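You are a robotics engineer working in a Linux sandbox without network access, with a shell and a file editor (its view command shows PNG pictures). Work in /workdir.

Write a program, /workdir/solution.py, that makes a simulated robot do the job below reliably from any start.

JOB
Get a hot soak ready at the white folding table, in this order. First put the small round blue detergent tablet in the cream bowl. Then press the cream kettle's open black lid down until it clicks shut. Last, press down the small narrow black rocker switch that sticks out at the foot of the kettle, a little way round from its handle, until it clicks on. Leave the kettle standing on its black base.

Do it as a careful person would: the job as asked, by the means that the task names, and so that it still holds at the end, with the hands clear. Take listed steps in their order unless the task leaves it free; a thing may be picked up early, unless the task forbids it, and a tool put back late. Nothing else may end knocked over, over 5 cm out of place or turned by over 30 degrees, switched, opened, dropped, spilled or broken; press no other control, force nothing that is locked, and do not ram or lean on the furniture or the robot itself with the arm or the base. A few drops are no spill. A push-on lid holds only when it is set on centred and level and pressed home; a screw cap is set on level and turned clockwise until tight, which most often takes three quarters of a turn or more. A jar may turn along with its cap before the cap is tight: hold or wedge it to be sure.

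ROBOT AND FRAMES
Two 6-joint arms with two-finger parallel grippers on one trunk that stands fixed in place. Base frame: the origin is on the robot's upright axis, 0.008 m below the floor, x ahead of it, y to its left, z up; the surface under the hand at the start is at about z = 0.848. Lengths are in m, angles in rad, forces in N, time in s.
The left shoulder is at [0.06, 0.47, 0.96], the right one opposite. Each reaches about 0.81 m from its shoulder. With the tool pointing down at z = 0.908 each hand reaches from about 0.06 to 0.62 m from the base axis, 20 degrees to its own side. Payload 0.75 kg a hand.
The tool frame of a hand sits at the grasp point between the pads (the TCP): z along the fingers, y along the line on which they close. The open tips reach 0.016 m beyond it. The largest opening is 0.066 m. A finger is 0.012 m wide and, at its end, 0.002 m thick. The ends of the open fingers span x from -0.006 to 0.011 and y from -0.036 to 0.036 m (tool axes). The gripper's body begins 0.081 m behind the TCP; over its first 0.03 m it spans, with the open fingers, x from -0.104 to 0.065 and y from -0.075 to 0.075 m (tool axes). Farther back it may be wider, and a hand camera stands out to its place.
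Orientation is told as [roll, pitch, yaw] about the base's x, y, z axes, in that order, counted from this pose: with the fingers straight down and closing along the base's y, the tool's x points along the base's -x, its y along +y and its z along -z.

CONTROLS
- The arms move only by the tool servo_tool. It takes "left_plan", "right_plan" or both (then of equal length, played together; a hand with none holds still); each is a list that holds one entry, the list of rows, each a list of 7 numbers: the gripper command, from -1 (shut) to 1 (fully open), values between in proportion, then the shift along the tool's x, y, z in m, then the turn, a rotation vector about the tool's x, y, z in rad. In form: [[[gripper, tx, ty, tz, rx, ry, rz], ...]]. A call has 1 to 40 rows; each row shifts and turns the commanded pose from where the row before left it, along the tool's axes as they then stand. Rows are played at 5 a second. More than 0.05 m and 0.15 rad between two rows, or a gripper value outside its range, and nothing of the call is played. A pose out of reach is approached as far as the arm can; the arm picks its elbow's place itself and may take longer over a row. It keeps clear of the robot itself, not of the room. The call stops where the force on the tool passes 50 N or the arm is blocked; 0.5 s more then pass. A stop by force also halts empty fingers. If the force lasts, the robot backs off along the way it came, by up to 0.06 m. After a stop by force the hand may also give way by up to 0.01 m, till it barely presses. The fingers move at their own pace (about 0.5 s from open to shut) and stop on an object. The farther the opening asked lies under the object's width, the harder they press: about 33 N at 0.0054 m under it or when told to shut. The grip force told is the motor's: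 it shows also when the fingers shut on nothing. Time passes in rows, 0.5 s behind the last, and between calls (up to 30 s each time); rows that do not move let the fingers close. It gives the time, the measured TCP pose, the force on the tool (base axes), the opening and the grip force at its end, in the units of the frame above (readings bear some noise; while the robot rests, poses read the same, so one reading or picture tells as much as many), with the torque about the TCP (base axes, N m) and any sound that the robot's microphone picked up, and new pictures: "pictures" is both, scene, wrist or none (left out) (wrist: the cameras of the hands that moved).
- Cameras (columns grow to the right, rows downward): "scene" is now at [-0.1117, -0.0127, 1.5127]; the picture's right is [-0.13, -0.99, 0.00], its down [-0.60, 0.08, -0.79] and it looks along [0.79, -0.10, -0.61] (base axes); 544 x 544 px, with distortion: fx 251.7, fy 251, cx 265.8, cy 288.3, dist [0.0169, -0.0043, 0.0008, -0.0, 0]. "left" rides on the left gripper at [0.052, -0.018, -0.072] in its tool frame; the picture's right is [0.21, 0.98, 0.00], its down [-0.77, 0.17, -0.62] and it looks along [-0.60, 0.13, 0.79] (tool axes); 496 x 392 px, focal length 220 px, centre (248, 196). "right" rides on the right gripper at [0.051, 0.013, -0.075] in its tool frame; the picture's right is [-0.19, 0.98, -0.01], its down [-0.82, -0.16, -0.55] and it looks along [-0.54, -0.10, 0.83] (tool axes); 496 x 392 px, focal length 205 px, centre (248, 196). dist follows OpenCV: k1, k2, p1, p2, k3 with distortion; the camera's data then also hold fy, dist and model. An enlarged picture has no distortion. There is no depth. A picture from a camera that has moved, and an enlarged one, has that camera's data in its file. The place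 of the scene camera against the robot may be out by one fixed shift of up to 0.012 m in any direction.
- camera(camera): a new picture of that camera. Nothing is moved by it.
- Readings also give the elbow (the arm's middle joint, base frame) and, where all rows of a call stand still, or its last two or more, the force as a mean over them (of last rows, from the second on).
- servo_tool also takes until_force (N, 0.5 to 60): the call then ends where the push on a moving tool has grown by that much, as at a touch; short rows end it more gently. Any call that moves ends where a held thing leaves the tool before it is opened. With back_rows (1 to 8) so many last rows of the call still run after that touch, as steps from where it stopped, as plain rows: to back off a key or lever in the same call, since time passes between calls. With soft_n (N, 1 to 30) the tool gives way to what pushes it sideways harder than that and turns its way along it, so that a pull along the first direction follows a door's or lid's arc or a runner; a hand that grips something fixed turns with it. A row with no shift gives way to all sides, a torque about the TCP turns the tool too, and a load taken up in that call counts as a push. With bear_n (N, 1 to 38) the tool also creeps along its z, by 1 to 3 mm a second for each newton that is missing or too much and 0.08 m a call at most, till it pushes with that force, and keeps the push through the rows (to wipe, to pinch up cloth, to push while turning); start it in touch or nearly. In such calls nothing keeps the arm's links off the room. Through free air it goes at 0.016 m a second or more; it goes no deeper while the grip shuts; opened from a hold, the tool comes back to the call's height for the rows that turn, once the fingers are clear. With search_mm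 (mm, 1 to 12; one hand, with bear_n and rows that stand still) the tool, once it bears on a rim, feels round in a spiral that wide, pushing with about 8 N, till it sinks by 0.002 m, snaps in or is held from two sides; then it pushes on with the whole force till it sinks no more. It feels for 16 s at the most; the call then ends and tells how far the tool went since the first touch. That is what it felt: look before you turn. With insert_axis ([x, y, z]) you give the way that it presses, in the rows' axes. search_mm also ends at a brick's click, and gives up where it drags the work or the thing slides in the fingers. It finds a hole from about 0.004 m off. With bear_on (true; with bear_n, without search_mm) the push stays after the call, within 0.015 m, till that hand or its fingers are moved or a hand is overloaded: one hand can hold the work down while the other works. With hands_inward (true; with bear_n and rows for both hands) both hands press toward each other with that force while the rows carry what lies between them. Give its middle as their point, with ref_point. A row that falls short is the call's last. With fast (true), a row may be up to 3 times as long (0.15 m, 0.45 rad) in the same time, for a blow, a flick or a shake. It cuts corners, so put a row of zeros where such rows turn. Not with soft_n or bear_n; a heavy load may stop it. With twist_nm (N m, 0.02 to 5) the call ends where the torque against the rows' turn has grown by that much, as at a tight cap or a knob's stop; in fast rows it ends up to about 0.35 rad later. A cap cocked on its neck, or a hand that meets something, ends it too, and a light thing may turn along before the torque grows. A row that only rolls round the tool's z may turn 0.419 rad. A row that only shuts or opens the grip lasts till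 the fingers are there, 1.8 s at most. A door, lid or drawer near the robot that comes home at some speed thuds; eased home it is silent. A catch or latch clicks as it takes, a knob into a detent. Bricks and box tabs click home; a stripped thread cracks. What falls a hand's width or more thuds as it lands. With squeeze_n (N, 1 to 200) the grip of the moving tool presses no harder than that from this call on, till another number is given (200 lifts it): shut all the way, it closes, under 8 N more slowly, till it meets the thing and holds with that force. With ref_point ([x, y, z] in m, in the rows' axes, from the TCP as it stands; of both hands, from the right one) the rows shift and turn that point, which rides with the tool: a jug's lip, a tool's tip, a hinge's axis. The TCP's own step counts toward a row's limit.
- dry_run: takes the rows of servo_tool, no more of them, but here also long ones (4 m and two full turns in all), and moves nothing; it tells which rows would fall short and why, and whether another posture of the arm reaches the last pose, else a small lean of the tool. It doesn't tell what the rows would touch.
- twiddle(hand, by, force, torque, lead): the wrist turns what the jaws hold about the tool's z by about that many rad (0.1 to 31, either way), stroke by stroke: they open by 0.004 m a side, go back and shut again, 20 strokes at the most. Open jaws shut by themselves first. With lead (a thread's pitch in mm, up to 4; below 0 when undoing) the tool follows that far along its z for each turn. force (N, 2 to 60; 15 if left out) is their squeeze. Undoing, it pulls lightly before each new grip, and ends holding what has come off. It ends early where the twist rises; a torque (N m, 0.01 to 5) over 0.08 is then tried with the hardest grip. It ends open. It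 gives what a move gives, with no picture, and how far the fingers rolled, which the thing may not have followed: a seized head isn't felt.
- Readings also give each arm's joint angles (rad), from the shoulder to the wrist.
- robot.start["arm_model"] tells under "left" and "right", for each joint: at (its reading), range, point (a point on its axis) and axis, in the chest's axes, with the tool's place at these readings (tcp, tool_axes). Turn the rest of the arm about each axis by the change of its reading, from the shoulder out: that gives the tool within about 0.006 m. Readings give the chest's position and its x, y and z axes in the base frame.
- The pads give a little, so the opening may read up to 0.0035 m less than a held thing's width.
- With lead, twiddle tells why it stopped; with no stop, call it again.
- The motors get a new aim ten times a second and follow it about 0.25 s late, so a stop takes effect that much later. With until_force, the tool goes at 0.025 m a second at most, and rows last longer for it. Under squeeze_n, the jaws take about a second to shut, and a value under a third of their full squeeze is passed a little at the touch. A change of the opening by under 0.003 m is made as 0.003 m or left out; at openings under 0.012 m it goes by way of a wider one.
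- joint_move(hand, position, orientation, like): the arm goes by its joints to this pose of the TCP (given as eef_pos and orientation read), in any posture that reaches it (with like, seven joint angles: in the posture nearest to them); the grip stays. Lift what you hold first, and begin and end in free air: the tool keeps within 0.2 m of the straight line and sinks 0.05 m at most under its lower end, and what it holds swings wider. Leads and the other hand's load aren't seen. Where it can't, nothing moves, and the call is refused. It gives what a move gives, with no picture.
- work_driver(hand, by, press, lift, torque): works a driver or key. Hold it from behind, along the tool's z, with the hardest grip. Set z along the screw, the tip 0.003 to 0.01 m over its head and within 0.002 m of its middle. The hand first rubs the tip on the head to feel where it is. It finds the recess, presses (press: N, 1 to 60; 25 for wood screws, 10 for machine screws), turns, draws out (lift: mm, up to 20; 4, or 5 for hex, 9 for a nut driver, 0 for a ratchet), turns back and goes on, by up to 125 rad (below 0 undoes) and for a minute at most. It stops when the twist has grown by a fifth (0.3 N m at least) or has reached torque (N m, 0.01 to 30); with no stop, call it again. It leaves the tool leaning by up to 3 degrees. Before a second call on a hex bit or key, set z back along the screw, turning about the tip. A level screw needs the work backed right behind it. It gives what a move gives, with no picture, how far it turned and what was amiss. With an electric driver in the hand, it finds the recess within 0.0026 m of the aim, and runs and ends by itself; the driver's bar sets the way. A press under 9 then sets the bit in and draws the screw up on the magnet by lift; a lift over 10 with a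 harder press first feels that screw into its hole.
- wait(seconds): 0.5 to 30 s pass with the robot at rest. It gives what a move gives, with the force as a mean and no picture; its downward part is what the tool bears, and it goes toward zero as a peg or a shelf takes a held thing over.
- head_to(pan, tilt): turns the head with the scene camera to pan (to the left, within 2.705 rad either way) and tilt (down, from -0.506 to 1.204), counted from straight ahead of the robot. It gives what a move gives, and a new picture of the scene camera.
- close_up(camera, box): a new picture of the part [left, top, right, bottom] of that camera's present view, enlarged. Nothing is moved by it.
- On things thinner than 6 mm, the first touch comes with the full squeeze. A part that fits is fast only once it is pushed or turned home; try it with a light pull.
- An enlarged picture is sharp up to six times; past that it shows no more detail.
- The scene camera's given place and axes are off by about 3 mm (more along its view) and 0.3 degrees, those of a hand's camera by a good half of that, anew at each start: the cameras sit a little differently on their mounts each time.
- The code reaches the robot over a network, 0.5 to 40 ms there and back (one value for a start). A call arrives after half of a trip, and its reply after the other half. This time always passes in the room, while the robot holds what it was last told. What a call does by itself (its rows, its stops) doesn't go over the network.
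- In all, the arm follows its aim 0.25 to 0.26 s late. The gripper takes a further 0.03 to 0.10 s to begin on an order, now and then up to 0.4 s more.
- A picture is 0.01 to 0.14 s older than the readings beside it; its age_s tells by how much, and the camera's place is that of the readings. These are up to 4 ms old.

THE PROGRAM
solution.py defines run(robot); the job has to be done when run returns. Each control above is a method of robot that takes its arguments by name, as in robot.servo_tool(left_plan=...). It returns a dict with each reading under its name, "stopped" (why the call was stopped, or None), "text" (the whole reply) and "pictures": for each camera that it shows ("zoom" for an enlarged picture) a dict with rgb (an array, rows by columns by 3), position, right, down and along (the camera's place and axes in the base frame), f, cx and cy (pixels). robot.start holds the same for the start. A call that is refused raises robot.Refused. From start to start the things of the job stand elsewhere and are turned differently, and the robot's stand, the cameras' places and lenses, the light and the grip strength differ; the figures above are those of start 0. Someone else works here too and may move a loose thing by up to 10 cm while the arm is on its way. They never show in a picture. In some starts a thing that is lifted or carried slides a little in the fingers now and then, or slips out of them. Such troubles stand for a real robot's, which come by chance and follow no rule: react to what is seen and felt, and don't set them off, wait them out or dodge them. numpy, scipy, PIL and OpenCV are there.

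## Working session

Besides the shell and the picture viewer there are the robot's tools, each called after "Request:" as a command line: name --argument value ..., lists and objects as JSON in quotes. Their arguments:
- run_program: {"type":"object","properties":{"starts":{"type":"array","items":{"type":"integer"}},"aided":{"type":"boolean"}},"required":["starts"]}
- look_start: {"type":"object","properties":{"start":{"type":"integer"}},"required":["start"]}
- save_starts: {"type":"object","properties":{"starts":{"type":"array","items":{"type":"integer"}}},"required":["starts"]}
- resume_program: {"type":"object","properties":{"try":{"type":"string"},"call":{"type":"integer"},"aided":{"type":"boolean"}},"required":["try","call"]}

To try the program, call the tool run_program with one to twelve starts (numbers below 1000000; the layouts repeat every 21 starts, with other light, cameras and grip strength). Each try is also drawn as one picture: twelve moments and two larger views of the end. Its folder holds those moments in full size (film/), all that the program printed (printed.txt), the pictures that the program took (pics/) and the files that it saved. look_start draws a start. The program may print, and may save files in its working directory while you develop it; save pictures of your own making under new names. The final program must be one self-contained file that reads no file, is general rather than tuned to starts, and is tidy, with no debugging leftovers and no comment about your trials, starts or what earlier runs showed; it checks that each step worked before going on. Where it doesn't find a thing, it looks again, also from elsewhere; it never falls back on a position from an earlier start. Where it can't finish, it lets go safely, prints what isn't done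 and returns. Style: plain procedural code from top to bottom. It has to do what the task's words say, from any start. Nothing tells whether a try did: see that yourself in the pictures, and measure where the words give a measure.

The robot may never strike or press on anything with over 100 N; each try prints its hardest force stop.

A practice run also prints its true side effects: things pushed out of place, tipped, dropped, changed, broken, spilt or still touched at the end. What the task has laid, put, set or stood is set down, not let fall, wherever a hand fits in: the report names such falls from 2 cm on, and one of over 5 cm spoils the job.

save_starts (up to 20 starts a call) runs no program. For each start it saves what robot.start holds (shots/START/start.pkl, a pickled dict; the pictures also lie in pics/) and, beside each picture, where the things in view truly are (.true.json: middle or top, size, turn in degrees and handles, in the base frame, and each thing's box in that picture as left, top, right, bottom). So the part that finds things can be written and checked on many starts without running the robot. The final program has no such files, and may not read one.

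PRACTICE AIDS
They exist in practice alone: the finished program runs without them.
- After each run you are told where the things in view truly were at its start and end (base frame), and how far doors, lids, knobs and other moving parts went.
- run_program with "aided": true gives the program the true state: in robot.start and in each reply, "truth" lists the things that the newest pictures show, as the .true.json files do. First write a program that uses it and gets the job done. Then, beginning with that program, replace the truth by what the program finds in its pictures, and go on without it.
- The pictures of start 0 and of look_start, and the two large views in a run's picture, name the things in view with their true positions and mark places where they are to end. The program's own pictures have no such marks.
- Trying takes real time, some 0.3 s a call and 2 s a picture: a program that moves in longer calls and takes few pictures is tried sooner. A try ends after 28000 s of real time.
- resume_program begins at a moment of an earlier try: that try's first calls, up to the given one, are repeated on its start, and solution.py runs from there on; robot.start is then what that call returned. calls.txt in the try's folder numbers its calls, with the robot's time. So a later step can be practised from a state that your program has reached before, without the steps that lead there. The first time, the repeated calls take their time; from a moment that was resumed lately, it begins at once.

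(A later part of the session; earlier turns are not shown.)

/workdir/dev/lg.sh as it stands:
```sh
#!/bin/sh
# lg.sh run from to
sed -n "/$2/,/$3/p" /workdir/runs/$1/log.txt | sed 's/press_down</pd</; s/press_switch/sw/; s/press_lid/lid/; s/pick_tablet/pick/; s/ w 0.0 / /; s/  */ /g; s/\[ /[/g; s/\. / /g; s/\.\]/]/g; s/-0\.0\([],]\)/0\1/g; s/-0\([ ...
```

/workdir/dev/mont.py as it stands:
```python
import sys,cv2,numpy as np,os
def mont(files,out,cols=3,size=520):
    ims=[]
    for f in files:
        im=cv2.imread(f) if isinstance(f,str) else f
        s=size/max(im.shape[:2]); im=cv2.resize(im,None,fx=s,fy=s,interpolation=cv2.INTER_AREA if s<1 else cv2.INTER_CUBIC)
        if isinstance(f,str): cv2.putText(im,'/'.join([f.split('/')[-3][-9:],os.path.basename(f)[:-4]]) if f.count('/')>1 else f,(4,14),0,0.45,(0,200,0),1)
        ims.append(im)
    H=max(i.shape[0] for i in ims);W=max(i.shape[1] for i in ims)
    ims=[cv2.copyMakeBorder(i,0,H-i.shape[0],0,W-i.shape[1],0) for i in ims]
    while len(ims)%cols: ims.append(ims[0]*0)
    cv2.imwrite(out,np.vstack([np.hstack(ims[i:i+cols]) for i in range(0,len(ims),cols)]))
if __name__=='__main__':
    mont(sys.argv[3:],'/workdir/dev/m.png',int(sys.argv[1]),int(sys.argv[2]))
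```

```bash
cd /workdir && sh dev/lg.sh 012_start16 find_kettle cpu
```

```text
3 find_kettle black: [0.5974 -0.186 0.84 0.0472 1.0086 1.0015] turn [0 0 0] match 0.88 lid 1.4 ERR sw [16 -2 -2] hinge [15 -1 1]
5 find_bowl cream: [0.8101 -0.4393 0.84 0 1.0038 0.9514] turn [0 0 0] match 0.60 
8 find_tablet blue: [0.6225 -0.5226 0.84 -0.0003 0.9773 0.9889] turn [0 0 0] match 0.98 ERR [17 -7 -3] size [0.036, 0.034, 0.018]
8 nearer_spot -> [0.667 -0.3209 0.84 ]
 9 5.9 r travel<carry_bowl [0.7205 -0.4441 0.9855] err [1 -1 0] lean 30 F [-30 -2 -9] L -7 w 0.045 [81.8, 0.0]
10 sight cream: [0.7966 -0.4307 0.8279 -0.0001 1.0038 0.9514] turn [3.7 -5.9 -0.7] match 0.84 ERR [6 5 -14] size [0.139, 0.139, 0.072]
12 find_bowl cream: [0.8102 -0.439 0.84 0 1.0008 0.9568] turn [0 0 0] match 0.54 ERR [19 -3 -2] size [0.139, 0.139, 0.072]
 13 7.9 r move<carry_bowl [0.7027 -0.4349 0.9068] err [-2 -2 -27] lean 28 F [31 2 0] L 2 w 0.045 [81.8, 0.0]
 14 8.8 r move<carry_bowl [0.705 -0.4343 0.9224] err [-2 -1 -33] lean 28 F [1 -1 -9] L -8 w 0.045 [81.8, 0.0]
 15 10.1 r move<carry_bowl [0.7319 -0.434 0.922 ] err [-1 -2 -2] lean 30 F [-32 -2 -4] L -5 w 0.045 [81.8, 0.0]
 16 11.2 r move<carry_bowl [0.7335 -0.4328 0.903 ] err [1 -1 4] lean 31 F [1 0 6] L 5 w 0.045 [81.8, 0.0]
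 17 11.9 r move<carry_bowl [0.7324 -0.4331 0.894 ] err [1 -1 2] lean 31 F [7 0 6] L 5 w 0.045 [81.8, 0.0]
 18 15.2 r set_opening<carry_bowl [0.732 -0.4334 0.8909] err [0 -1 -1] lean 31 F [-3 -1 3] L 3 w 0.0042 BOWL MOVED [4 0 16] tilt 16 yaw 2.0 foot 0.84 [81.8, 0.0]
 19 16.1 r lift<carry_bowl [0.7293 -0.4333 0.8997] err [-2 -1 -17] lean 29 F [-21 -1 -6] L -8 w 0.0042 BOWL MOVED [-4 1 7] tilt 14 yaw 2.0 foot 0.849 [81.8, 0.0]
 20 17.2 r lift<carry_bowl [0.7307 -0.4345 0.9188] err [-1 -3 -15] lean 29 F [-22 -2 -6] L -7 w 0.0042 BOWL MOVED [3 1 18] tilt 14 yaw 2.0 foot 0.867 [81.8, 0.0]
 21 20.9 r move<set_down [0.5879 -0.316 0.8966] err [-1 -4 -23] lean 28 F [20 7 -4] L -2 w 0.0042 BOWL MOVED [-144 120 -25] tilt 12 yaw 1.0 foot 0.844 [81.8, 0.0]
 22 21.6 r move<set_down [0.5869 -0.3161 0.901 ] err [-3 -4 -25] lean 28 F [6 2 -9] L -8 w 0.0042 BOWL MOVED [-1 0 4] tilt 12 yaw 1.0 foot 0.849 [81.8, 0.0]
 23 22.4 r pd<set_down [0.5867 -0.3161 0.9011] err [-4 -5 -22] lean 28 F [-1 -1 -8] L -9 w 0.0042 [81.8, 0.0]
 24 23.1 r pd<set_down [0.5876 -0.3155 0.9014] err [-2 -4 -19] lean 29 F [10 2 -4] L -3 w 0.0042 BOWL MOVED [0 1 1] tilt 12 yaw 1.0 foot 0.849 [81.8, 0.0]
 25 23.8 r pd<set_down [0.5871 -0.3152 0.9011] err [-1 -4 -16] lean 28 F [2 0 -6] L -5 w 0.0042 [81.8, 0.0]
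 26 24.5 r pd<set_down [0.5868 -0.315 0.9013] err [-1 -3 -13] lean 28 F [8 3 -4] L -3 w 0.0042 BOWL MOVED [0 0 -1] tilt 12 yaw 1.0 foot 0.849 [81.8, 0.0]
 27 25.2 r pd<set_down [0.5866 -0.3152 0.9012] err [0 -3 -10] lean 28 F [0 -1 -2] L -2 w 0.0042 [81.8, 0.0]
 28 25.9 r pd<set_down [0.5865 -0.3152 0.9013] err [1 -3 -7] lean 28 F [8 3 3] L 3 w 0.0042 [81.8, 0.0]
 29 26.6 r pd<set_down [0.5852 -0.3159 0.8998] err [1 -4 -5] lean 28 F [8 3 2] L 2 w 0.0042 BOWL MOVED [-2 -1 -2] tilt 11 yaw 1.0 foot 0.848 [81.8, 0.0]
 30 27.4 r pd<set_down [0.5851 -0.3159 0.8997] err [1 -3 -2] lean 28 F [4 1 3] L 3 w 0.0042 [81.8, 0.0]
 31 28.1 r pd<set_down [0.585 -0.3154 0.8992] err [2 -3 0] lean 28 F [-5 -2 1] L 1 w 0.0042 BOWL MOVED [0 0 -1] tilt 11 yaw 0.0 foot 0.847 [81.8, 0.0]
 32 28.8 r pd<set_down [0.5847 -0.3154 0.8986] err [2 -3 3] lean 28 F [-3 -3 2] L 2 w 0.0042 BOWL MOVED [0 0 -1] tilt 11 yaw 0.0 foot 0.846 [81.8, 0.0]
 33 29.5 r pd<set_down [0.5838 -0.3161 0.8962] err [2 -3 3] lean 28 F [0 -1 4] L 4 w 0.0042 BOWL MOVED [-1 -1 -3] tilt 11 yaw 0.0 foot 0.844 [81.8, 0.0]
 34 30.2 r pd<set_down [0.5838 -0.3164 0.8913] err [1 -4 1] lean 27 F [-5 -4 2] L 1 w 0.0042 BOWL MOVED [0 0 -5] tilt 10 yaw 0.0 foot 0.839 [81.8, 0.0]
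 35 30.9 r pd<set_down [0.5838 -0.3166 0.8905] err [0 -5 3] lean 27 F [-15 -7 5] L 2 w 0.0042 BOWL MOVED [0 0 -1] tilt 10 yaw 0.0 foot 0.838 [81.8, 0.0]
 36 31.6 r pd<set_down [0.585 -0.3162 0.89 ] err [1 -4 6] lean 28 F [-5 -3 9] L 7 w 0.0042 BOWL MOVED [1 0 0] tilt 11 yaw 0.0 foot 0.838 [81.8, 0.0]
 37 32.4 r pd<set_down [0.5853 -0.3161 0.8899] err [3 -4 9] lean 28 F [-11 -6 8] L 6 w 0.0042 [81.8, 0.0]
 38 33.1 r pd<set_down [0.5854 -0.3161 0.8899] err [4 -4 12] lean 28 F [-3 -2 12] L 11 w 0.0042 [81.8, 0.0]
 39 33.8 r pd<set_down [0.5855 -0.3161 0.8899] err [5 -4 15] lean 28 F [-5 -3 13] L 12 w 0.0042 [81.8, 0.0]
 40 35.1 r ease_off<set_down [0.5897 -0.3144 0.8944] err [-3 -5 -21] lean 28 F [-5 -3 -8] L -8 w 0.0043 BOWL MOVED [5 2 6] tilt 11 yaw 0.0 foot 0.843 [81.8, 0.0]
 41 36.2 r set_opening<set_down [0.5906 -0.3137 0.8958] err [-2 -4 -19] lean 29 F [-2 -1 -7] L -7 w 0.0454 BOWL MOVED [4 1 -13] tilt 1 yaw 0.0 foot 0.842 [81.8, 0.0]
 42 37.7 r move<carry_bowl [0.5694 -0.3131 0.9418] err [3 -2 -16] lean 30 F [17 5 -3] L -2 w 0.0455 [81.8, 0.0]
 43 38.7 r lift<rest [0.566 -0.3134 0.9603] err [-1 -3 -21] lean 29 F [0 0 -10] L -9 w 0.0455 [81.8, 0.0]
 44 42.0 r travel<rest [0.3028 -0.4691 1.1538] err [3 1 -6] lean 1 F [2 2 -7] L -7 w 0.0455 [81.8, 0.0]
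46 find_kettle black: [0.5975 -0.1861 0.84 0.0458 1.0094 1.0006] turn [0 0 0] match 0.88 lid 1.4 ERR sw [16 -2 -2] hinge [15 -1 1]
48 find_bowl cream: [0.6695 -0.317 0.84 0 0.9514 1.033 ] turn [0 0 0] match 0.58 
51 find_tablet blue: [0.6225 -0.5226 0.84 0.0057 0.9761 0.989 ] turn [0 0 0] match 0.98 ERR [17 -7 -3] size [0.036, 0.034, 0.018]
 52 46.4 r travel<pick [0.6239 -0.5267 0.9763] err [-1 -4 0] lean 3 F [-29 2 -8] L -7 w 0.0575 [81.8, 0.0]
53 sight_tablet blue: [0.5922 -0.5254 0.8492 0.0173 0.9761 1 ] turn [0.8 -0.1 -0.1] match 1.00 ERR [-13 -9 6] size [0.036, 0.034, 0.018]
 54 48.2 r move<pick [0.5939 -0.5207 0.8994] err [-2 1 -22] lean 3 F [31 -2 1] L 4 w 0.0575 tab-tcp [11 5 -48] foot 0.843 tilt 0 [81.8, 0.0]
 55 49.1 r move<pick [0.594 -0.5236 0.9131] err [-2 2 -26] lean 3 F [1 0 -8] L -7 w 0.0575 [81.8, 0.0]
 56 49.9 r move<pick [0.595 -0.5251 0.919 ] err [-2 2 -25] lean 3 F [0 0 -9] L -8 w 0.0575 [81.8, 0.0]
57 sight_tablet blue: [0.5943 -0.5185 0.8479 0.0348 0.9626 1 ] turn [0.6 2 -0.1] match 0.98 ERR [-11 -3 5] size [0.036, 0.034, 0.018]
 58 51.1 r move<pick [0.5985 -0.5218 0.9079] err [0 -1 -9] lean 1 F [18 -2 4] L 5 w 0.0575 tab-tcp [6 6 -57] foot 0.843 tilt 0 [81.8, 0.0]
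 59 52.0 r move<pick [0.5969 -0.5193 0.895 ] err [0 -1 -9] lean 1 F [17 -2 3] L 4 w 0.0575 tab-tcp [8 3 -44] foot 0.843 tilt 0 [81.8, 0.0]
60 sight_tablet blue: [0.5991 -0.5183 0.8455 0.0012 0.9646 1 ] turn [-0.3 -0.9 0 ] match 0.97 ERR [-6 -2 3] size [0.036, 0.034, 0.018]
 61 53.2 r move<pick [0.6021 -0.5184 0.8811] err [0 -1 5] lean 0 F [4 0 6] L 6 w 0.0575 tab-tcp [3 2 -30] foot 0.843 tilt 0 [81.8, 0.0]
 62 53.9 r move<pick [0.6018 -0.5184 0.8697] err [0 -1 4] lean 0 F [4 -1 6] L 6 w 0.0575 tab-tcp [3 2 -19] foot 0.843 tilt 0 [81.8, 0.0]
63 sight_tablet blue: [0.6017 -0.5172 0.8431 -0.0297 0.9681 1 ] turn [-0.2 -3.8 0.1] match 0.98 ERR [-3 -1 0] size [0.036, 0.034, 0.018]
 64 55.9 r set_opening<pick [0.6013 -0.5183 0.8685] err [0 -1 3] lean 0 F [-11 0 4] L 2 w 0.0333 tab-tcp [4 -2 -17] foot 0.843 tilt 0 [81.8, 0.0]
release_pose [-0.0006 -0.0032 0.0317] lean 9.0 R 0.606 gap 0.0106
 65 58.3 r lift<place_tablet [0.601 -0.5179 0.9463] err [0 -1 -26] lean 3 F [0 1 -8] L -8 w 0.0333 tab-tcp [2 -2 -17] foot 0.919 tilt 3 [81.8, 0.0]
 66 59.4 r lift<place_tablet [0.6022 -0.5195 0.999 ] err [1 -2 -2] lean 1 F [5 -2 4] L 3 w 0.0333 tab-tcp [6 1 -18] foot 0.972 tilt 1 [81.8, 0.0]
 67 62.4 r travel<place_tablet [0.6454 -0.3215 0.9682] err [0 -4 -2] lean 14 F [-30 -7 -8] L -7 w 0.0331 tab-tcp [7 12 -14] foot 0.94 tilt 14 [81.8, 0.0]
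68 sight cream: [0.6564 -0.3232 0.8416 0.0007 0.9436 1.033 ] turn [4.1 -3.4 -1 ] match 0.98 ERR [0 -11 0] size [0.139, 0.139, 0.072]
70 find_bowl: None last match 0.15
 71 64.8 r move<set_down [0.655 -0.3222 0.8895] err [-1 0 0] lean 10 F [-20 -3 0] L -3 w 0.0331 tab-tcp [6 12 -17] foot 0.861 tilt 7 [81.8, 0.0]
 72 65.8 r move<set_down [0.6565 -0.3251 0.8876] err [0 1 -2] lean 10 F [-15 -2 0] L -2 w 0.0331 tab-tcp [7 13 -18] foot 0.859 tilt 7 [81.8, 0.0]
 73 66.5 r pd<set_down [0.6554 -0.325 0.8784] err [0 2 -8] lean 10 F [21 4 5] L 7 w 0.0331 tab-tcp [6 12 -16] foot 0.85 tilt 7 [81.8, 0.0]
 74 67.2 r pd<set_down [0.6558 -0.3256 0.8766] err [0 2 -7] lean 10 F [19 5 4] L 6 w 0.0331 tab-tcp [6 12 -17] foot 0.849 tilt 7 [81.8, 0.0]
 75 67.9 r pd<set_down [0.6557 -0.3247 0.874 ] err [0 3 -6] lean 10 F [30 8 8] L 11 w 0.0331 tab-tcp [5 11 -16] foot 0.846 tilt 7 BOWL MOVED [0 -1 0] tilt 0 yaw 0.0 foot 0.842 [81.8, 0.0]
 76 68.6 r pd<set_down [0.6557 -0.3242 0.8738] err [0 4 -3] lean 10 F [30 8 9] L 13 w 0.0331 tab-tcp [5 10 -16] foot 0.846 tilt 8 [81.8, 0.0]
 77 69.5 r ease_off<set_down [0.6551 -0.3254 0.8741] err [-1 3 -8] lean 10 F [-20 -3 -4] L -6 w 0.0331 tab-tcp [5 10 -16] foot 0.847 tilt 7 BOWL MOVED [0 1 0] tilt 0 yaw 0.0 foot 0.842 [81.8
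 78 70.7 r set_opening<set_down [0.6551 -0.3258 0.874 ] err [-1 3 -8] lean 10 F [-2 2 2] L 2 w 0.0448 tab-tcp [10 10 -18] foot 0.847 tilt 2 BOWL MOVED [-2 -3 1] tilt 2 yaw 3.0 foot 0.841 [81
 79 72.6 r lift<place_tablet [0.6562 -0.3303 0.953 ] err [0 -2 -30] lean 14 F [0 0 -9] L -8 w 0.0451 BOWL MOVED [0 1 -1] tilt 1 yaw 2.0 foot 0.842 [81.8, 0.0]
 80 73.5 r lift<place_tablet [0.6574 -0.3291 0.9777] err [1 -1 -28] lean 17 F [33 6 6] L 4 w 0.0451 [81.8, 0.0]
81 sight_tablet blue: [0.6605 -0.3332 0.848 0.0197 0.9681 1 ] turn [0.1 -0.7 -0.1] match 0.83 ERR [-4 -17 1] size [0.036, 0.034, 0.018]
81 place_tablet -> True
 82 77.1 r travel<rest [0.3053 -0.4693 1.1577] err [5 1 -2] lean 1 F [12 2 8] L -1 w 0.0451 [81.8, 0.0]
84 find_bowl: None last match 0.00
87 find_bowl: None last match 0.00
90 find_bowl: None last match 0.00
93 find_bowl: None last match 0.22
Stopped: the bowl is nowhere to be seen Not done: put the tablet in the bowl; shut the kettle's lid; switch the kettle on
cpu 4.8
```

View /workdir/runs/012_start16/film.png

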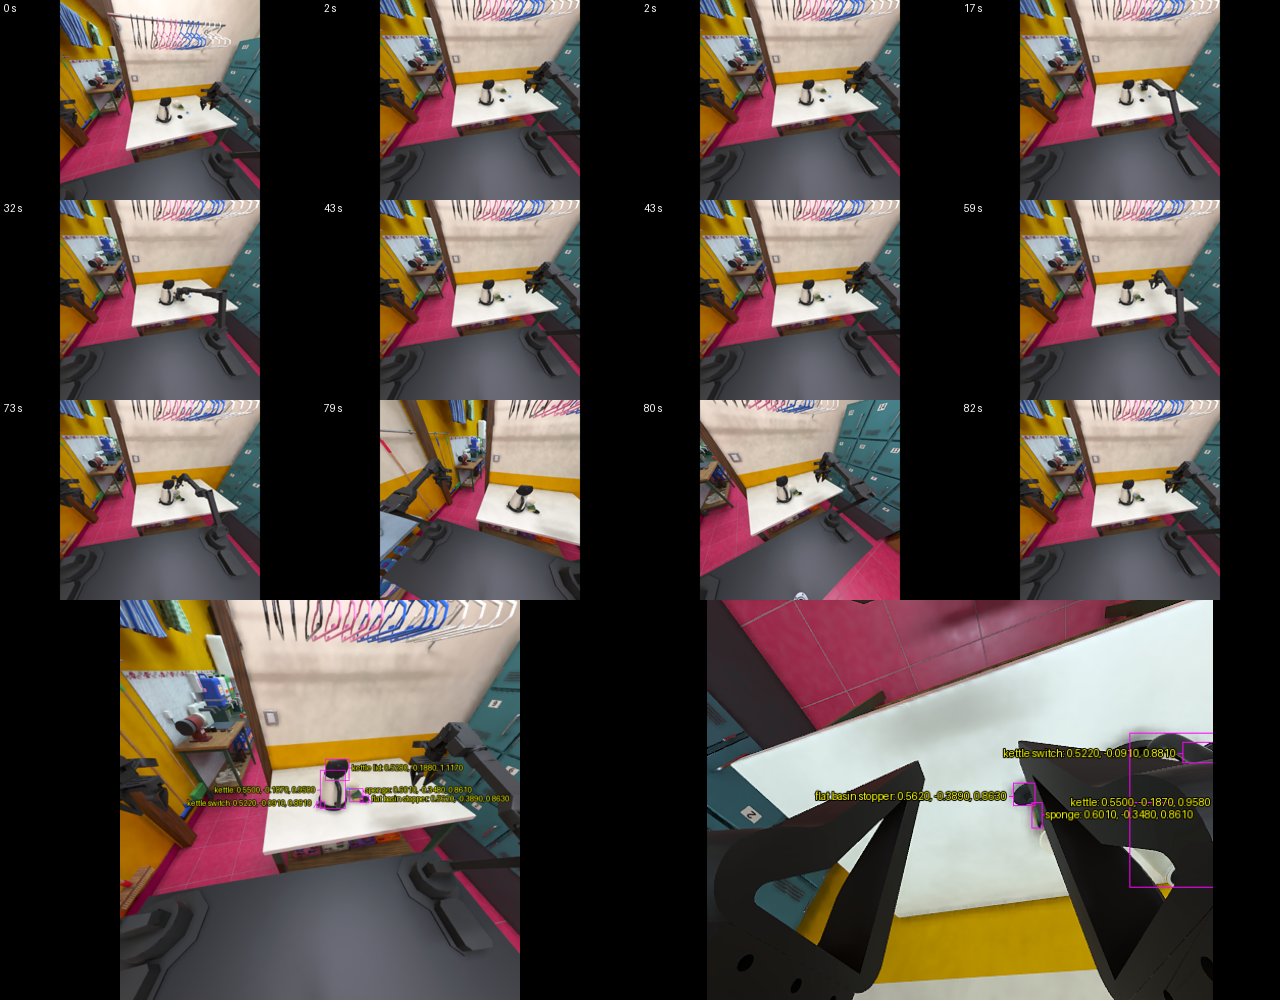

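```bash
cd /workdir && sh dev/lg.sh 012_start6 find_kettle 'press_lid' | grep -v "pd<" | head -64 | sed 's/ \[81.*//' | cut -c1-160; echo; sh dev/lg.sh 012_start15 find_kettle cpu | grep -E "sight|find|->|MOVED|HEARD|release" | sed 's/turn \[[^]]*\]//' | cut -c1-170 | head -50
```

```text
3 find_kettle black: [0.5671 0.0881 0.84 0.0732 1.0202 1.0001] turn [0 0 0] match 0.88 lid 1.4 ERR sw [14 4 0] hinge [13 5 2]
5 find_bowl cream: [0.7628 -0.1558 0.84 0 1.0105 1.0016] turn [0 0 0] match 0.95 
8 find_tablet blue: [0.4452 -0.339 0.84 -0.0113 0.9109 0.9826] turn [0 0 0] match 0.98 ERR [17 -3 -1] size [0.032, 0.031, 0.017]
8 nearer_spot -> [0.6306 -0.2149 0.84 ]
 9 6.3 r travel<carry_bowl [0.6728 -0.1984 0.9845] err [-2 -3 -2] lean 36 F [-23 -11 -4] L -4 w 0.0449
10 sight cream: [0.7496 -0.1584 0.8373 0.0001 1.0105 1.0016] turn [1.4 -2.7 -0.5] match 0.93 ERR [7 1 -4] size [0.14, 0.14, 0.076]
12 find_bowl cream: [0.7626 -0.1558 0.84 0 1.0089 1.0047] turn [0 0 0] match 0.93 ERR [20 3 -1] size [0.14, 0.14, 0.076]
 13 8.1 r move<carry_bowl [0.665 -0.1959 0.9279] err [1 -2 -18] lean 35 F [19 8 2] L 3 w 0.0449
 14 9.0 r move<carry_bowl [0.662 -0.1973 0.9259] err [0 -2 -33] lean 34 F [8 4 -7] L -6 w 0.0449
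 15 9.7 r move<carry_bowl [0.6613 -0.1975 0.9358] err [-1 -2 -34] lean 34 F [3 -1 -9] L -8 w 0.0449
 16 11.0 r move<carry_bowl [0.6899 -0.1847 0.936 ] err [-1 -1 -2] lean 37 F [-28 -13 -4] L -4 w 0.0449
 17 12.1 r move<carry_bowl [0.6907 -0.1844 0.9154] err [0 -1 3] lean 37 F [3 1 6] L 6 w 0.0449
 18 12.8 r move<carry_bowl [0.6905 -0.1846 0.9084] err [1 -1 3] lean 37 F [3 2 5] L 5 w 0.0449
 19 16.3 r set_opening<carry_bowl [0.6892 -0.1847 0.9015] err [-1 -1 -4] lean 37 F [-14 -8 1] L 0 w 0.0035 BOWL MOVED [15 -2 14] tilt 19 yaw 49.0 foot 0.826
 20 17.2 r lift<carry_bowl [0.6878 -0.1853 0.9144] err [-2 -1 -19] lean 36 F [-14 -6 -6] L -6 w 0.0035 BOWL MOVED [-2 0 11] tilt 18 yaw 49.0 foot 0.839
 21 17.9 r lift<carry_bowl [0.6883 -0.1848 0.9274] err [-1 -1 -21] lean 35 F [-14 -6 -6] L -6 w 0.0035 BOWL MOVED [0 1 13] tilt 17 yaw 49.0 foot 0.853
 22 21.0 r move<set_down [0.5592 -0.2434 0.9192] err [0 0 -20] lean 35 F [17 9 -2] L -2 w 0.0035 BOWL MOVED [-127 -61 -9] tilt 17 yaw 48.0 foot 0.844
 41 35.3 r ease_off<set_down [0.5587 -0.2441 0.901 ] err [-3 -3 -19] lean 35 F [-1 -1 -8] L -7 w 0.0038 BOWL MOVED [1 0 -1] tilt 18 yaw 48.0 foot 0.825
 42 37.2 r set_opening<set_down [0.5587 -0.2439 0.9011] err [-3 -2 -19] lean 35 F [4 1 1] L 1 w 0.0452 BOWL MOVED [4 0 -12] tilt 0 yaw 45.0 foot 0.841
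 43 38.8 r move<carry_bowl [0.5367 -0.2539 0.9441] err [3 0 -16] lean 36 F [15 7 -4] L -3 w 0.0452
 44 39.7 r lift<rest [0.5335 -0.255 0.959 ] err [0 -1 -22] lean 35 F [2 1 -10] L -10 w 0.0452
 45 43.0 r travel<rest [0.3048 -0.4702 1.1537] err [5 0 -6] lean 1 F [3 2 -8] L -9 w 0.0452
47 find_kettle black: [0.5672 0.0881 0.84 0.0732 1.0207 0.9996] turn [0 0 0] match 0.88 lid 1.4 ERR sw [14 4 0] hinge [13 5 2]
49 find_bowl cream: [0.6507 -0.2198 0.84 0 1.0113 1.0051] turn [0 0 0] match 0.97 
52 find_tablet blue: [0.4453 -0.339 0.84 -0.0113 0.9104 0.9826] turn [0 0 0] match 0.98 ERR [17 -3 -1] size [0.032, 0.031, 0.017]
 53 46.7 r travel<pick [0.4454 -0.3416 0.9814] err [-2 -3 2] lean 0 F [-13 -6 -2] L -2 w 0.0554
54 sight_tablet blue: [0.4237 -0.3468 0.8462 0.0332 0.9104 1 ] turn [-0.2 2.4 -0.1] match 1.00 ERR [-4 -11 5] size [0.032, 0.031, 0.017]
 55 48.5 r move<pick [0.4297 -0.3436 0.9212] err [1 -1 5] lean 0 F [2 -1 6] L 5 w 0.0554
 56 49.2 r move<pick [0.4267 -0.3447 0.9172] err [1 0 1] lean 0 F [4 2 4] L 4 w 0.0554
57 sight_tablet blue: [0.4291 -0.3428 0.8424 0.0216 0.902 1 ] turn [0.1 -0.6 -0.1] match 1.00 ERR [1 -7 1] size [0.032, 0.031, 0.017]
 58 50.4 r move<pick [0.4324 -0.343 0.8897] err [2 -1 5] lean 0 F [1 0 6] L 5 w 0.0554 tab-tcp [-4 7 -40] foot 0.841 tilt 0
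59 sight_tablet blue: [0.4295 -0.34 0.8419 -0.0209 0.9072 1 ] turn [1.5 -1.2 0.1] match 0.99 ERR [2 -4 1] size [0.032, 0.031, 0.017]
 60 51.5 r move<pick [0.4324 -0.3387 0.8642] err [3 -1 5] lean 0 F [2 0 6] L 5 w 0.0554 tab-tcp [-4 3 -14] foot 0.841 tilt 0
61 sight_tablet blue: [0.4293 -0.3391 0.8422 -0.0438 0.9078 1 ] turn [1.6 -3.2 0.2] match 0.98 ERR [1 -3 1] size [0.032, 0.031, 0.017]
 62 53.8 r set_opening<pick [0.4312 -0.3377 0.8624] err [1 0 3] lean 0 F [-3 -1 5] L 4 w 0.0313 tab-tcp [-3 1 -12] foot 0.841 tilt 0
release_pose [-0.0127 -0.0065 0.0263] lean 7.0 R 0.626 gap 0.0053
 63 56.1 r lift<place_tablet [0.4297 -0.3381 0.9572] err [0 0 -14] lean 2 F [2 1 -9] L -8 w 0.031 tab-tcp [-5 2 -20] foot 0.928 tilt 2
 64 57.1 r lift<place_tablet [0.4303 -0.3376 0.9737] err [1 0 -15] lean 2 F [2 1 -9] L -8 w 0.031 tab-tcp [-4 2 -20] foot 0.944 tilt 2
 65 60.4 r travel<place_tablet [0.6211 -0.2294 0.9682] err [-1 -2 -1] lean 14 F [-26 -11 -7] L -6 w 0.031 tab-tcp [0 0 -19] foot 0.936 tilt 14
66 sight cream: [0.6368 -0.2219 0.8356 -0.0006 1.0084 1.0051] turn [2.8 0.2 0.8] match 1.00 ERR [4 -1 -5] size [0.14, 0.14, 0.076]
68 find_bowl cream: [0.6484 -0.2192 0.8419 0 1.0067 1.0091] turn [0 0 0] match 0.96 ERR [15 2 1] size [0.14, 0.14, 0.076]
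 69 63.0 r move<set_down [0.6249 -0.228 0.8756] err [0 -1 -1] lean 7 F [-26 -12 -1] L -4 w 0.031 tab-tcp [-2 0 -20] foot 0.845 tilt 7
 74 66.7 r ease_off<set_down [0.6241 -0.2286 0.8731] err [1 -1 -1] lean 7 F [-27 -13 -2] L -6 w 0.031 tab-tcp [-3 0 -19] foot 0.845 tilt 0 BOWL MOVED [-1 0 0] t
 75 67.8 r set_opening<set_down [0.624 -0.2288 0.873 ] err [1 -1 -2] lean 7 F [-14 -6 2] L -1 w 0.0432 tab-tcp [-4 -3 -19] foot 0.845 tilt 0 BOWL MOVED [0 -3 0]
 76 69.8 r lift<place_tablet [0.6239 -0.2273 0.9466] err [1 0 -29] lean 12 F [12 5 -4] L -4 w 0.0432 BOWL MOVED [0 -1 0] tilt 0 yaw 44.0 foot 0.841
 77 70.7 r lift<place_tablet [0.6252 -0.2268 0.9733] err [2 1 -30] lean 15 F [3 0 -7] L -6 w 0.0432
78 sight_tablet blue: [0.6233 -0.2385 0.8453 0.0092 0.9078 1 ] turn [0 0 0] match 0.99 ERR [3 -6 0] size [0.032, 0.031, 0.017]
78 place_tablet -> True
 79 74.5 r travel<rest [0.3071 -0.4689 1.1578] err [7 1 -2] lean 1 F [12 1 8] L 1 w 0.0432
81 find_bowl cream: [0.6462 -0.2242 0.8419 0 1.0091 1.0029] turn [0 0 0] match 0.98 
 82 77.9 r travel<carry_bowl [0.5434 -0.266 0.9903] err [-4 -4 -1] lean 32 F [-14 -6 -1] L -1 w 0.0461
83 sight cream: [0.6328 -0.2238 0.8367 0 1.0091 1.0029] turn [2.2 -1.3 -0.2] match 0.96 ERR [2 2 -4] size [0.14, 0.14, 0.076]
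85 find_bowl cream: [0.6461 -0.2242 0.8419 0 1.0101 1.0008] turn [0 0 0] match 0.95 ERR [15 2 1] size [0.14, 0.14, 0.076]
 86 79.7 r move<carry_bowl [0.552 -0.2581 0.9511] err [1 -2 5] lean 33 F [2 -1 7] L 6 w 0.0461
 87 81.2 r move<carry_bowl [0.5691 -0.2506 0.8981] err [-3 -3 -1] lean 32 F [-13 -7 2] L 0 w 0.0461
 88 84.8 r set_opening<carry_bowl [0.5705 -0.2498 0.8979] err [-1 -2 -1] lean 32 F [-9 -4 1] L 0 w 0.002 BOWL MOVED [3 -5 14] tilt 15 yaw 38.0 foot 0.834
 89 85.9 r lift<carry_bowl [0.568 -0.2507 0.9044] err [-4 -3 -25] lean 30 F [1 0 -9] L -8 w 0.002 BOWL MOVED [-3 -1 3] tilt 13 yaw 38.0 foot 0.841
 90 86.8 r lift<carry_bowl [0.5689 -0.25 0.9283] err [-3 -2 -25] lean 30 F [2 0 -10] L -9 w 0.002 tab-tcp [44 12 -38] foot 0.877 tilt 13 BOWL MOVED [0 1 24] til
 91 89.8 r move<set_down [0.6891 -0.1802 0.9409] err [0 -2 -2] lean 32 F [-14 -6 0] L 0 w 0.002 tab-tcp [49 18 -22] foot 0.905 tilt 17 BOWL MOVED [124 75 31] ti
 92 90.7 r move<set_down [0.6854 -0.1809 0.896 ] err [-2 -2 -28] lean 30 F [22 10 -2] L 0 w 0.002 tab-tcp [43 13 -38] foot 0.845 tilt 13 BOWL MOVED [-9 -4 -63] 
 93 91.6 r move<set_down [0.6865 -0.1804 0.9096] err [-1 -2 -27] lean 30 F [-5 -4 -6] L -6 w 0.002 tab-tcp [42 13 -39] foot 0.859 tilt 13 BOWL MOVED [0 0 14] ti
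 94 92.4 r move<set_down [0.6878 -0.1805 0.9271] err [0 -2 -14] lean 31 F [1 1 -1] L -1 w 0.002 tab-tcp [43 14 -37] foot 0.877 tilt 14 BOWL MOVED [2 2 19] tilt 
 95 93.1 r move<set_down [0.6857 -0.1807 0.908 ] err [-1 -2 -28] lean 30 F [26 12 0] L 1 w 0.002 tab-tcp [42 14 -39] foot 0.857 tilt 13 BOWL MOVED [-2 -2 -21] t
 111 105.2 r ease_off<set_down [0.6878 -0.18 0.8951] err [-2 -2 -29] lean 31 F [34 15 0] L 3 w 0.002 tab-tcp [43 13 -37] foot 0.845 tilt 14 BOWL MOVED [1 0 0] t

3 find_kettle black: [0.6111 0.1133 0.84 0.1069 1.0647 1.0063]  match 0.86 lid 1.4 ERR sw [7 0 -6] hinge [6 1 -2]
5 find_bowl cream: [0.6515 -0.1149 0.84 0 1.0105 0.9985]  match 1.00 
8 find_tablet blue: [0.503 -0.1986 0.84 -0.042 1.0142 0.9881]  match 0.94 ERR [9 -5 -7] size [0.037, 0.035, 0.017]
8 nearer_spot -> [0.6113 -0.1755 0.84 ]
10 sight cream: [0.648 -0.112 0.8497 -0.0005 1.0105 0.9985]  match 0.91 ERR [4 1 3] size [0.14, 0.14, 0.076]
12 find_bowl cream: [0.6517 -0.1148 0.84 0 1.0084 1.0014]  match 0.99 ERR [8 -2 -7] size [0.14, 0.14, 0.076]
 15 13.3 r set_opening<carry_bowl [0.5913 -0.1456 0.9204] err [1 -2 -3] lean 19 F [-3 -2 4] L 3 w 0.0024 BOWL MOVED [2 4 1] tilt 1 yaw -42.0 foot 0.847 [81.7, 0.0]
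 16 14.2 r lift<carry_bowl [0.5905 -0.1457 0.938 ] err [0 -2 -7] lean 18 F [-26 -17 -7] L -7 w 0.0024 BOWL MOVED [-1 -1 16] tilt 2 yaw -42.0 foot 0.861 [81.7, 0.0]
 17 16.1 r move<set_down [0.5524 -0.2036 0.9201] err [1 1 -17] lean 17 F [20 12 1] L 2 w 0.0027 BOWL MOVED [-40 -55 -17] tilt 0 yaw -40.0 foot 0.847 [81.7, 0.0]
 18 16.9 r move<set_down [0.5513 -0.2067 0.9227] err [1 0 -22] lean 17 F [14 8 -3] L -1 w 0.0024 BOWL MOVED [-1 -4 1] tilt 1 yaw -40.0 foot 0.846 [81.7, 0.0]
 19 17.6 r move<set_down [0.5493 -0.208 0.9241] err [-1 -2 -26] lean 16 F [1 0 -10] L -8 w 0.0024 BOWL MOVED [-3 -2 1] tilt 2 yaw -40.0 foot 0.846 [81.7, 0.0]
 20 18.4 r move<set_down [0.5501 -0.2076 0.9282] err [-2 -2 -25] lean 16 F [-3 0 -9] L -9 w 0.0024 BOWL MOVED [1 0 3] tilt 4 yaw -40.0 foot 0.846 [81.7, 0.0]
 22 19.8 r pd<set_down [0.5506 -0.2071 0.9313] err [-1 -2 -16] lean 16 F [-9 -5 -8] L -7 w 0.0024 BOWL MOVED [0 0 3] tilt 4 yaw -40.0 foot 0.849 [81.7, 0.0]
 23 20.6 r pd<set_down [0.5499 -0.2068 0.9315] err [-1 -1 -13] lean 16 F [-8 -4 -6] L -6 w 0.0024 BOWL MOVED [0 1 0] tilt 4 yaw -40.0 foot 0.848 [81.7, 0.0]
 24 21.3 r pd<set_down [0.5499 -0.207 0.9315] err [0 -1 -10] lean 16 F [-6 -4 -4] L -3 w 0.0024 BOWL MOVED [0 0 -1] tilt 4 yaw -40.0 foot 0.848 [81.7, 0.0]
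 25 22.1 r pd<set_down [0.549 -0.2073 0.9295] err [0 -1 -9] lean 16 F [6 3 1] L 1 w 0.0024 BOWL MOVED [-1 -1 -2] tilt 4 yaw -40.0 foot 0.846 [81.7, 0.0]
 28 24.4 r pd<set_down [0.5488 -0.2088 0.9283] err [0 -2 -1] lean 16 F [-16 -8 -3] L -3 w 0.0024 BOWL MOVED [-1 -1 -1] tilt 5 yaw -40.0 foot 0.844 [81.7, 0.0]
 30 25.8 r pd<set_down [0.5492 -0.2085 0.9266] err [1 -1 3] lean 16 F [-2 0 5] L 5 w 0.0024 BOWL MOVED [1 0 -1] tilt 4 yaw -40.0 foot 0.844 [81.7, 0.0]
 32 27.3 r pd<set_down [0.5495 -0.2092 0.9217] err [2 -2 4] lean 15 F [-8 -5 3] L 3 w 0.0027 BOWL MOVED [1 0 -2] tilt 1 yaw -40.0 foot 0.846 [81.7, 0.0]
 33 28.1 r pd<set_down [0.5498 -0.2091 0.9199] err [1 -3 5] lean 15 F [-18 -9 2] L 1 w 0.0031 BOWL MOVED [0 0 -1] tilt 0 yaw -40.0 foot 0.847 [81.7, 0.0]
 34 28.8 r pd<set_down [0.5504 -0.2089 0.9195] err [1 -3 8] lean 15 F [-16 -8 6] L 5 w 0.0031 BOWL MOVED [1 1 0] tilt 0 yaw -40.0 foot 0.847 [81.7, 0.0]
 35 29.5 r pd<set_down [0.5517 -0.208 0.9197] err [3 -2 11] lean 16 F [-6 -4 10] L 9 w 0.0027 BOWL MOVED [1 0 0] tilt 0 yaw -40.0 foot 0.847 [81.7, 0.0]
 36 30.3 r pd<set_down [0.5519 -0.2079 0.9196] err [4 -2 14] lean 16 F [-10 -6 7] L 7 w 0.0027 BOWL MOVED [1 1 0] tilt 0 yaw -40.0 foot 0.847 [81.7, 0.0]
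 38 32.3 r ease_off<set_down [0.5539 -0.2067 0.9227] err [-1 -4 -22] lean 16 F [-2 0 -6] L -6 w 0.0024 BOWL MOVED [1 1 2] tilt 1 yaw -40.0 foot 0.846 [81.7, 0.0]
 39 33.5 r set_opening<set_down [0.5539 -0.2066 0.9228] err [-1 -4 -22] lean 16 F [4 2 -5] L -5 w 0.0445 BOWL MOVED [0 -1 -2] tilt 0 yaw -40.0 foot 0.847 [81.7, 0.0]
43 find_kettle black: [0.6111 0.1133 0.84 0.107 1.0646 1.0067]  match 0.86 lid 1.4 ERR sw [7 0 -6] hinge [6 1 -2]
45 find_bowl cream: [0.6135 -0.1723 0.84 0 1.0127 0.9975]  match 1.00 
48 find_tablet blue: [0.5031 -0.1986 0.84 -0.0384 1.0202 0.9878]  match 0.95 ERR [9 -5 -7] size [0.037, 0.035, 0.017]
50 sight_tablet blue: [0.4862 -0.1907 0.8565 -0.0079 1.0202 1 ]  match 1.00 ERR [-8 3 9] size [0.037, 0.035, 0.017]
55 sight_tablet blue: [0.4892 -0.1901 0.8555 -0.0038 0.9951 1 ]  match 0.99 ERR [-5 4 8] size [0.037, 0.035, 0.017]
59 sight_tablet blue: [0.4911 -0.1928 0.8533 0.0088 0.9965 1 ]  match 1.00 ERR [-3 1 6] size [0.037, 0.035, 0.017]
61 sight_tablet blue: [0.4917 -0.1946 0.8522 0.038 0.9998 1 ]  match 0.96 ERR [-2 -1 5] size [0.037, 0.035, 0.017]
release_pose [-0.0052 -0.0049 0.0285] lean 8.0 R 0.619 gap 0.0072
66 sight cream: [0.6043 -0.1734 0.8506 -0.0004 0.9925 0.9975]  match 0.95 ERR [-2 -3 4] size [0.14, 0.14, 0.076]
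68 find_bowl cream: [0.599 -0.169 0.8533 0 0.9909 0.9992]  match 1.00 ERR [-7 1 6] size [0.14, 0.14, 0.076]
77 sight_tablet blue: [0.596 -0.1729 0.8596 0.0229 0.9998 1 ]  match 0.97 ERR [-2 6 9] size [0.037, 0.035, 0.017]
77 place_tablet -> True
80 find_bowl cream: [0.599 -0.1692 0.8533 0 0.9933 0.9953]  match 1.00 
82 sight cream: [0.6089 -0.171 0.8538 0.0001 0.9933 0.9953]  match 0.99 ERR [3 -1 7] size [0.14, 0.14, 0.076]
84 find_bowl cream: [0.5989 -0.1691 0.8533 0 0.992 0.9988]  match 0.97 ERR [-7 1 6] size [0.14, 0.14, 0.076]
 87 84.5 r set_opening<carry_bowl [0.5538 -0.2043 0.9149] err [1 -2 2] lean 19 F [1 1 6] L 5 w 0.0024 BOWL MOVED [1 1 1] tilt 0 yaw -41.0 foot 0.847 [81.7, 0.0]
 88 85.4 r lift<carry_bowl [0.5507 -0.2061 0.9245] err [-2 -4 -18] lean 17 F [-8 -5 -8] L -8 w 0.0024 BOWL MOVED [-3 -4 6] tilt 3 yaw -42.0 foot 0.849 [81.7, 0.0]
 89 86.3 r lift<carry_bowl [0.5506 -0.2063 0.9373] err [-2 -4 -25] lean 16 F [-2 -1 -10] L -9 w 0.0024 BOWL MOVED [0 0 11] tilt 4 yaw -42.0 foot 0.859 [81.7, 0.0]
 90 88.1 r move<set_down [0.5919 -0.146 0.9548] err [0 -4 -3] lean 18 F [-27 -17 -8] L -8 w 0.0024 BOWL MOVED [42 60 20] tilt 2 yaw -43.0 foot 0.882 [81.7, 0.0]
 91 89.0 r move<set_down [0.5909 -0.1459 0.9276] err [1 -4 -13] lean 17 F [17 10 2] L 2 w 0.0024 BOWL MOVED [-1 0 -28] tilt 3 yaw -43.0 foot 0.852 [81.7, 0.0]
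 92 89.8 r pd<set_down [0.5902 -0.1461 0.9209] err [0 -4 -16] lean 17 F [21 12 3] L 4 w 0.0024 BOWL MOVED [-1 -1 -7] tilt 3 yaw -43.0 foot 0.845 [81.7, 0.0]
 93 90.5 r pd<set_down [0.5904 -0.146 0.9179] err [1 -3 -16] lean 17 F [22 13 4] L 5 w 0.0024 BOWL MOVED [1 1 -2] tilt 1 yaw -43.0 foot 0.846 [81.7, 0.0]
 94 91.2 r pd<set_down [0.5902 -0.1466 0.9154] err [1 -4 -16] lean 17 F [27 17 5] L 7 w 0.0024 BOWL MOVED [0 0 -1] tilt 0 yaw -42.0 foot 0.847 [81.7, 0.0]
 97 93.5 r pd<set_down [0.5897 -0.1467 0.9152] err [1 -3 -7] lean 17 F [-14 -10 -4] L -4 w 0.0024 BOWL MOVED [-1 -1 0] tilt 0 yaw -43.0 foot 0.847 [81.7, 0.0]
 107 101.5 r ease_off<set_down [0.5893 -0.1467 0.917 ] err [0 -4 -14] lean 17 F [-16 -9 -8] L -8 w 0.0024 BOWL MOVED [0 0 1] tilt 1 yaw -43.0 foot 0.847 [81.7, 0.0]
```

```bash
cd /workdir && python3 dev/showfits.py 4 480 012_start16:10,48,70,84,87,90,93,68
```

```text
(no output)
```

View /workdir/dev/m.png

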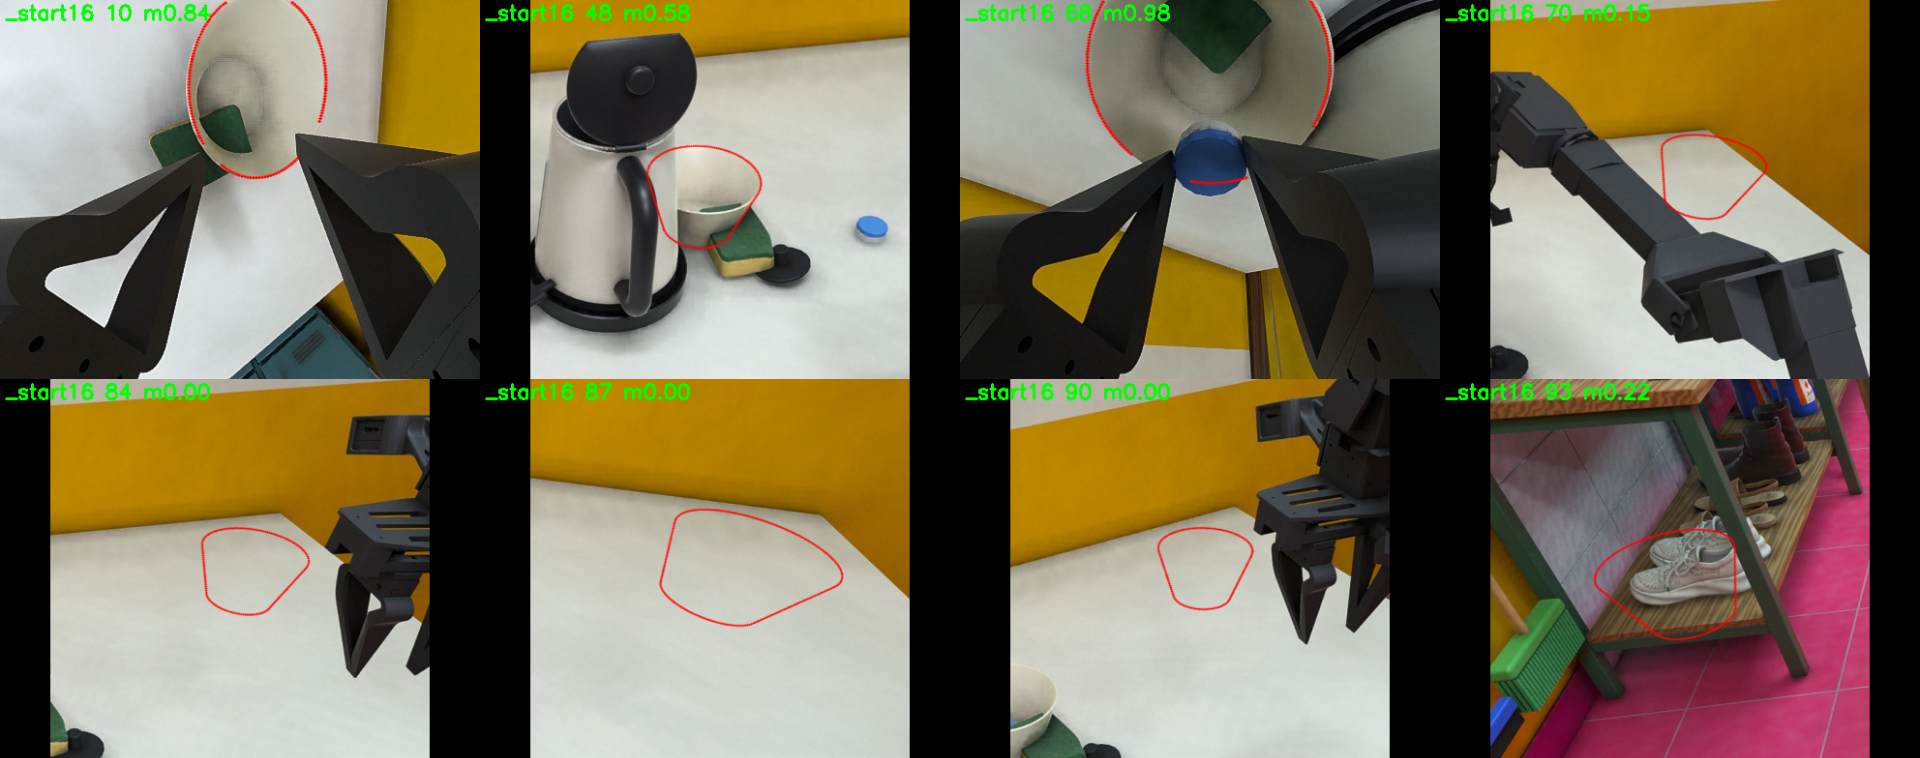

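```bash
cd /workdir && sh dev/lg.sh 010_start3 'release_pose\|lift<place' 'place_tablet ->' | sed 's/ \[81.*//' | cut -c1-170 | head -20; python3 dev/showfits.py 4 480 010_start3:6,24,32,33,34,35,36,37,38 009_start3:24,31,32,33,34,35,36
```

```text
release_pose [0.0025 -0.0018 0.0267] lean 0.0 R 0.519 gap 0.0148
 19 14.7 r move<lift [0.3939 -0.4222 0.9549] err [-2 1 -10] lean 1 F [0 1 -10] w 0.0348 tab-tcp [-4 -1 -19] foot 0.927 tilt 1
 20 15.4 r move<lift [0.3966 -0.4219 0.9674] err [-2 0 -11] lean 1 F [0 -2 -8] w 0.0348 tab-tcp [-4 -1 -18] foot 0.94 tilt 1
 21 18.7 r travel<place_tablet [0.5481 -0.2936 0.9661] err [-2 -1 -2] lean 1 F [-23 -8 -6] w 0.034 tab-tcp [-4 2 -19] foot 0.938 tilt 0
23 find_bowl cream: [0.5486 -0.2853 0.8413 0 0.9823 1.0286] turn [0 0 0] match 0.47 ERR [-5 6 7] size [0.14, 0.14, 0.074]
24 sight cream: [0.5551 -0.2962 0.8335 -0.0001 0.9863 1.0176] turn [-0.8 -1.8 0.1] match 0.99 ERR [1 -5 -1] size [0.14, 0.14, 0.074]
 25 21.1 r move<set_down [0.5596 -0.2955 0.8802] err [0 1 4] lean 1 F [4 1 6] w 0.034 tab-tcp [-4 2 -19] foot 0.852 tilt 0
 26 21.8 r move<set_down [0.5575 -0.2975 0.8719] err [0 2 2] lean 0 F [8 2 7] w 0.034 tab-tcp [-3 1 -19] foot 0.844 tilt 0
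 27 22.5 r pd<set_down [0.5586 -0.2976 0.8711] err [1 2 4] lean 1 F [5 2 7] w 0.034 tab-tcp [-4 1 -19] foot 0.843 tilt 0
 28 23.2 r pd<set_down [0.5581 -0.2978 0.8686] err [1 2 5] lean 0 F [-2 -1 5] w 0.034 tab-tcp [-4 1 -19] foot 0.841 tilt 0
 29 23.9 r pd<set_down [0.5582 -0.298 0.8678] err [1 2 7] lean 0 F [4 1 9] w 0.034 tab-tcp [-4 1 -19] foot 0.84 tilt 0
 30 24.6 r pd<set_down [0.5584 -0.2981 0.8671] err [2 2 9] lean 0 F [13 4 14] w 0.034 tab-tcp [-4 1 -19] foot 0.839 tilt 0
 31 25.6 r ease_off<set_down [0.5584 -0.2982 0.8671] err [1 1 1] lean 1 F [6 2 8] w 0.034 tab-tcp [-4 1 -19] foot 0.839 tilt 0
 32 26.7 r set_opening<set_down [0.559 -0.3002 0.867 ] err [2 -1 1] lean 1 F [5 1 7] w 0.0477 tab-tcp [-4 5 -19] foot 0.839 tilt 1 BOWL MOVED [0 3 0] tilt 1
 33 28.6 r move<lift [0.5566 -0.3009 0.9443] err [-1 -1 -22] lean 2 F [-1 0 -8] w 0.0481
 34 29.5 r move<lift [0.5592 -0.3003 0.9749] err [-1 -1 -15] lean 1 F [-10 -3 -8] w 0.0481
35 sight_tablet blue: [0.5461 -0.2956 0.8527 0.0197 0.9831 1 ] turn [1.1 2.9 -0.1] match 1.00 ERR [-9 0 14] size [0.036, 0.034, 0.018]
35 place_tablet -> True
```

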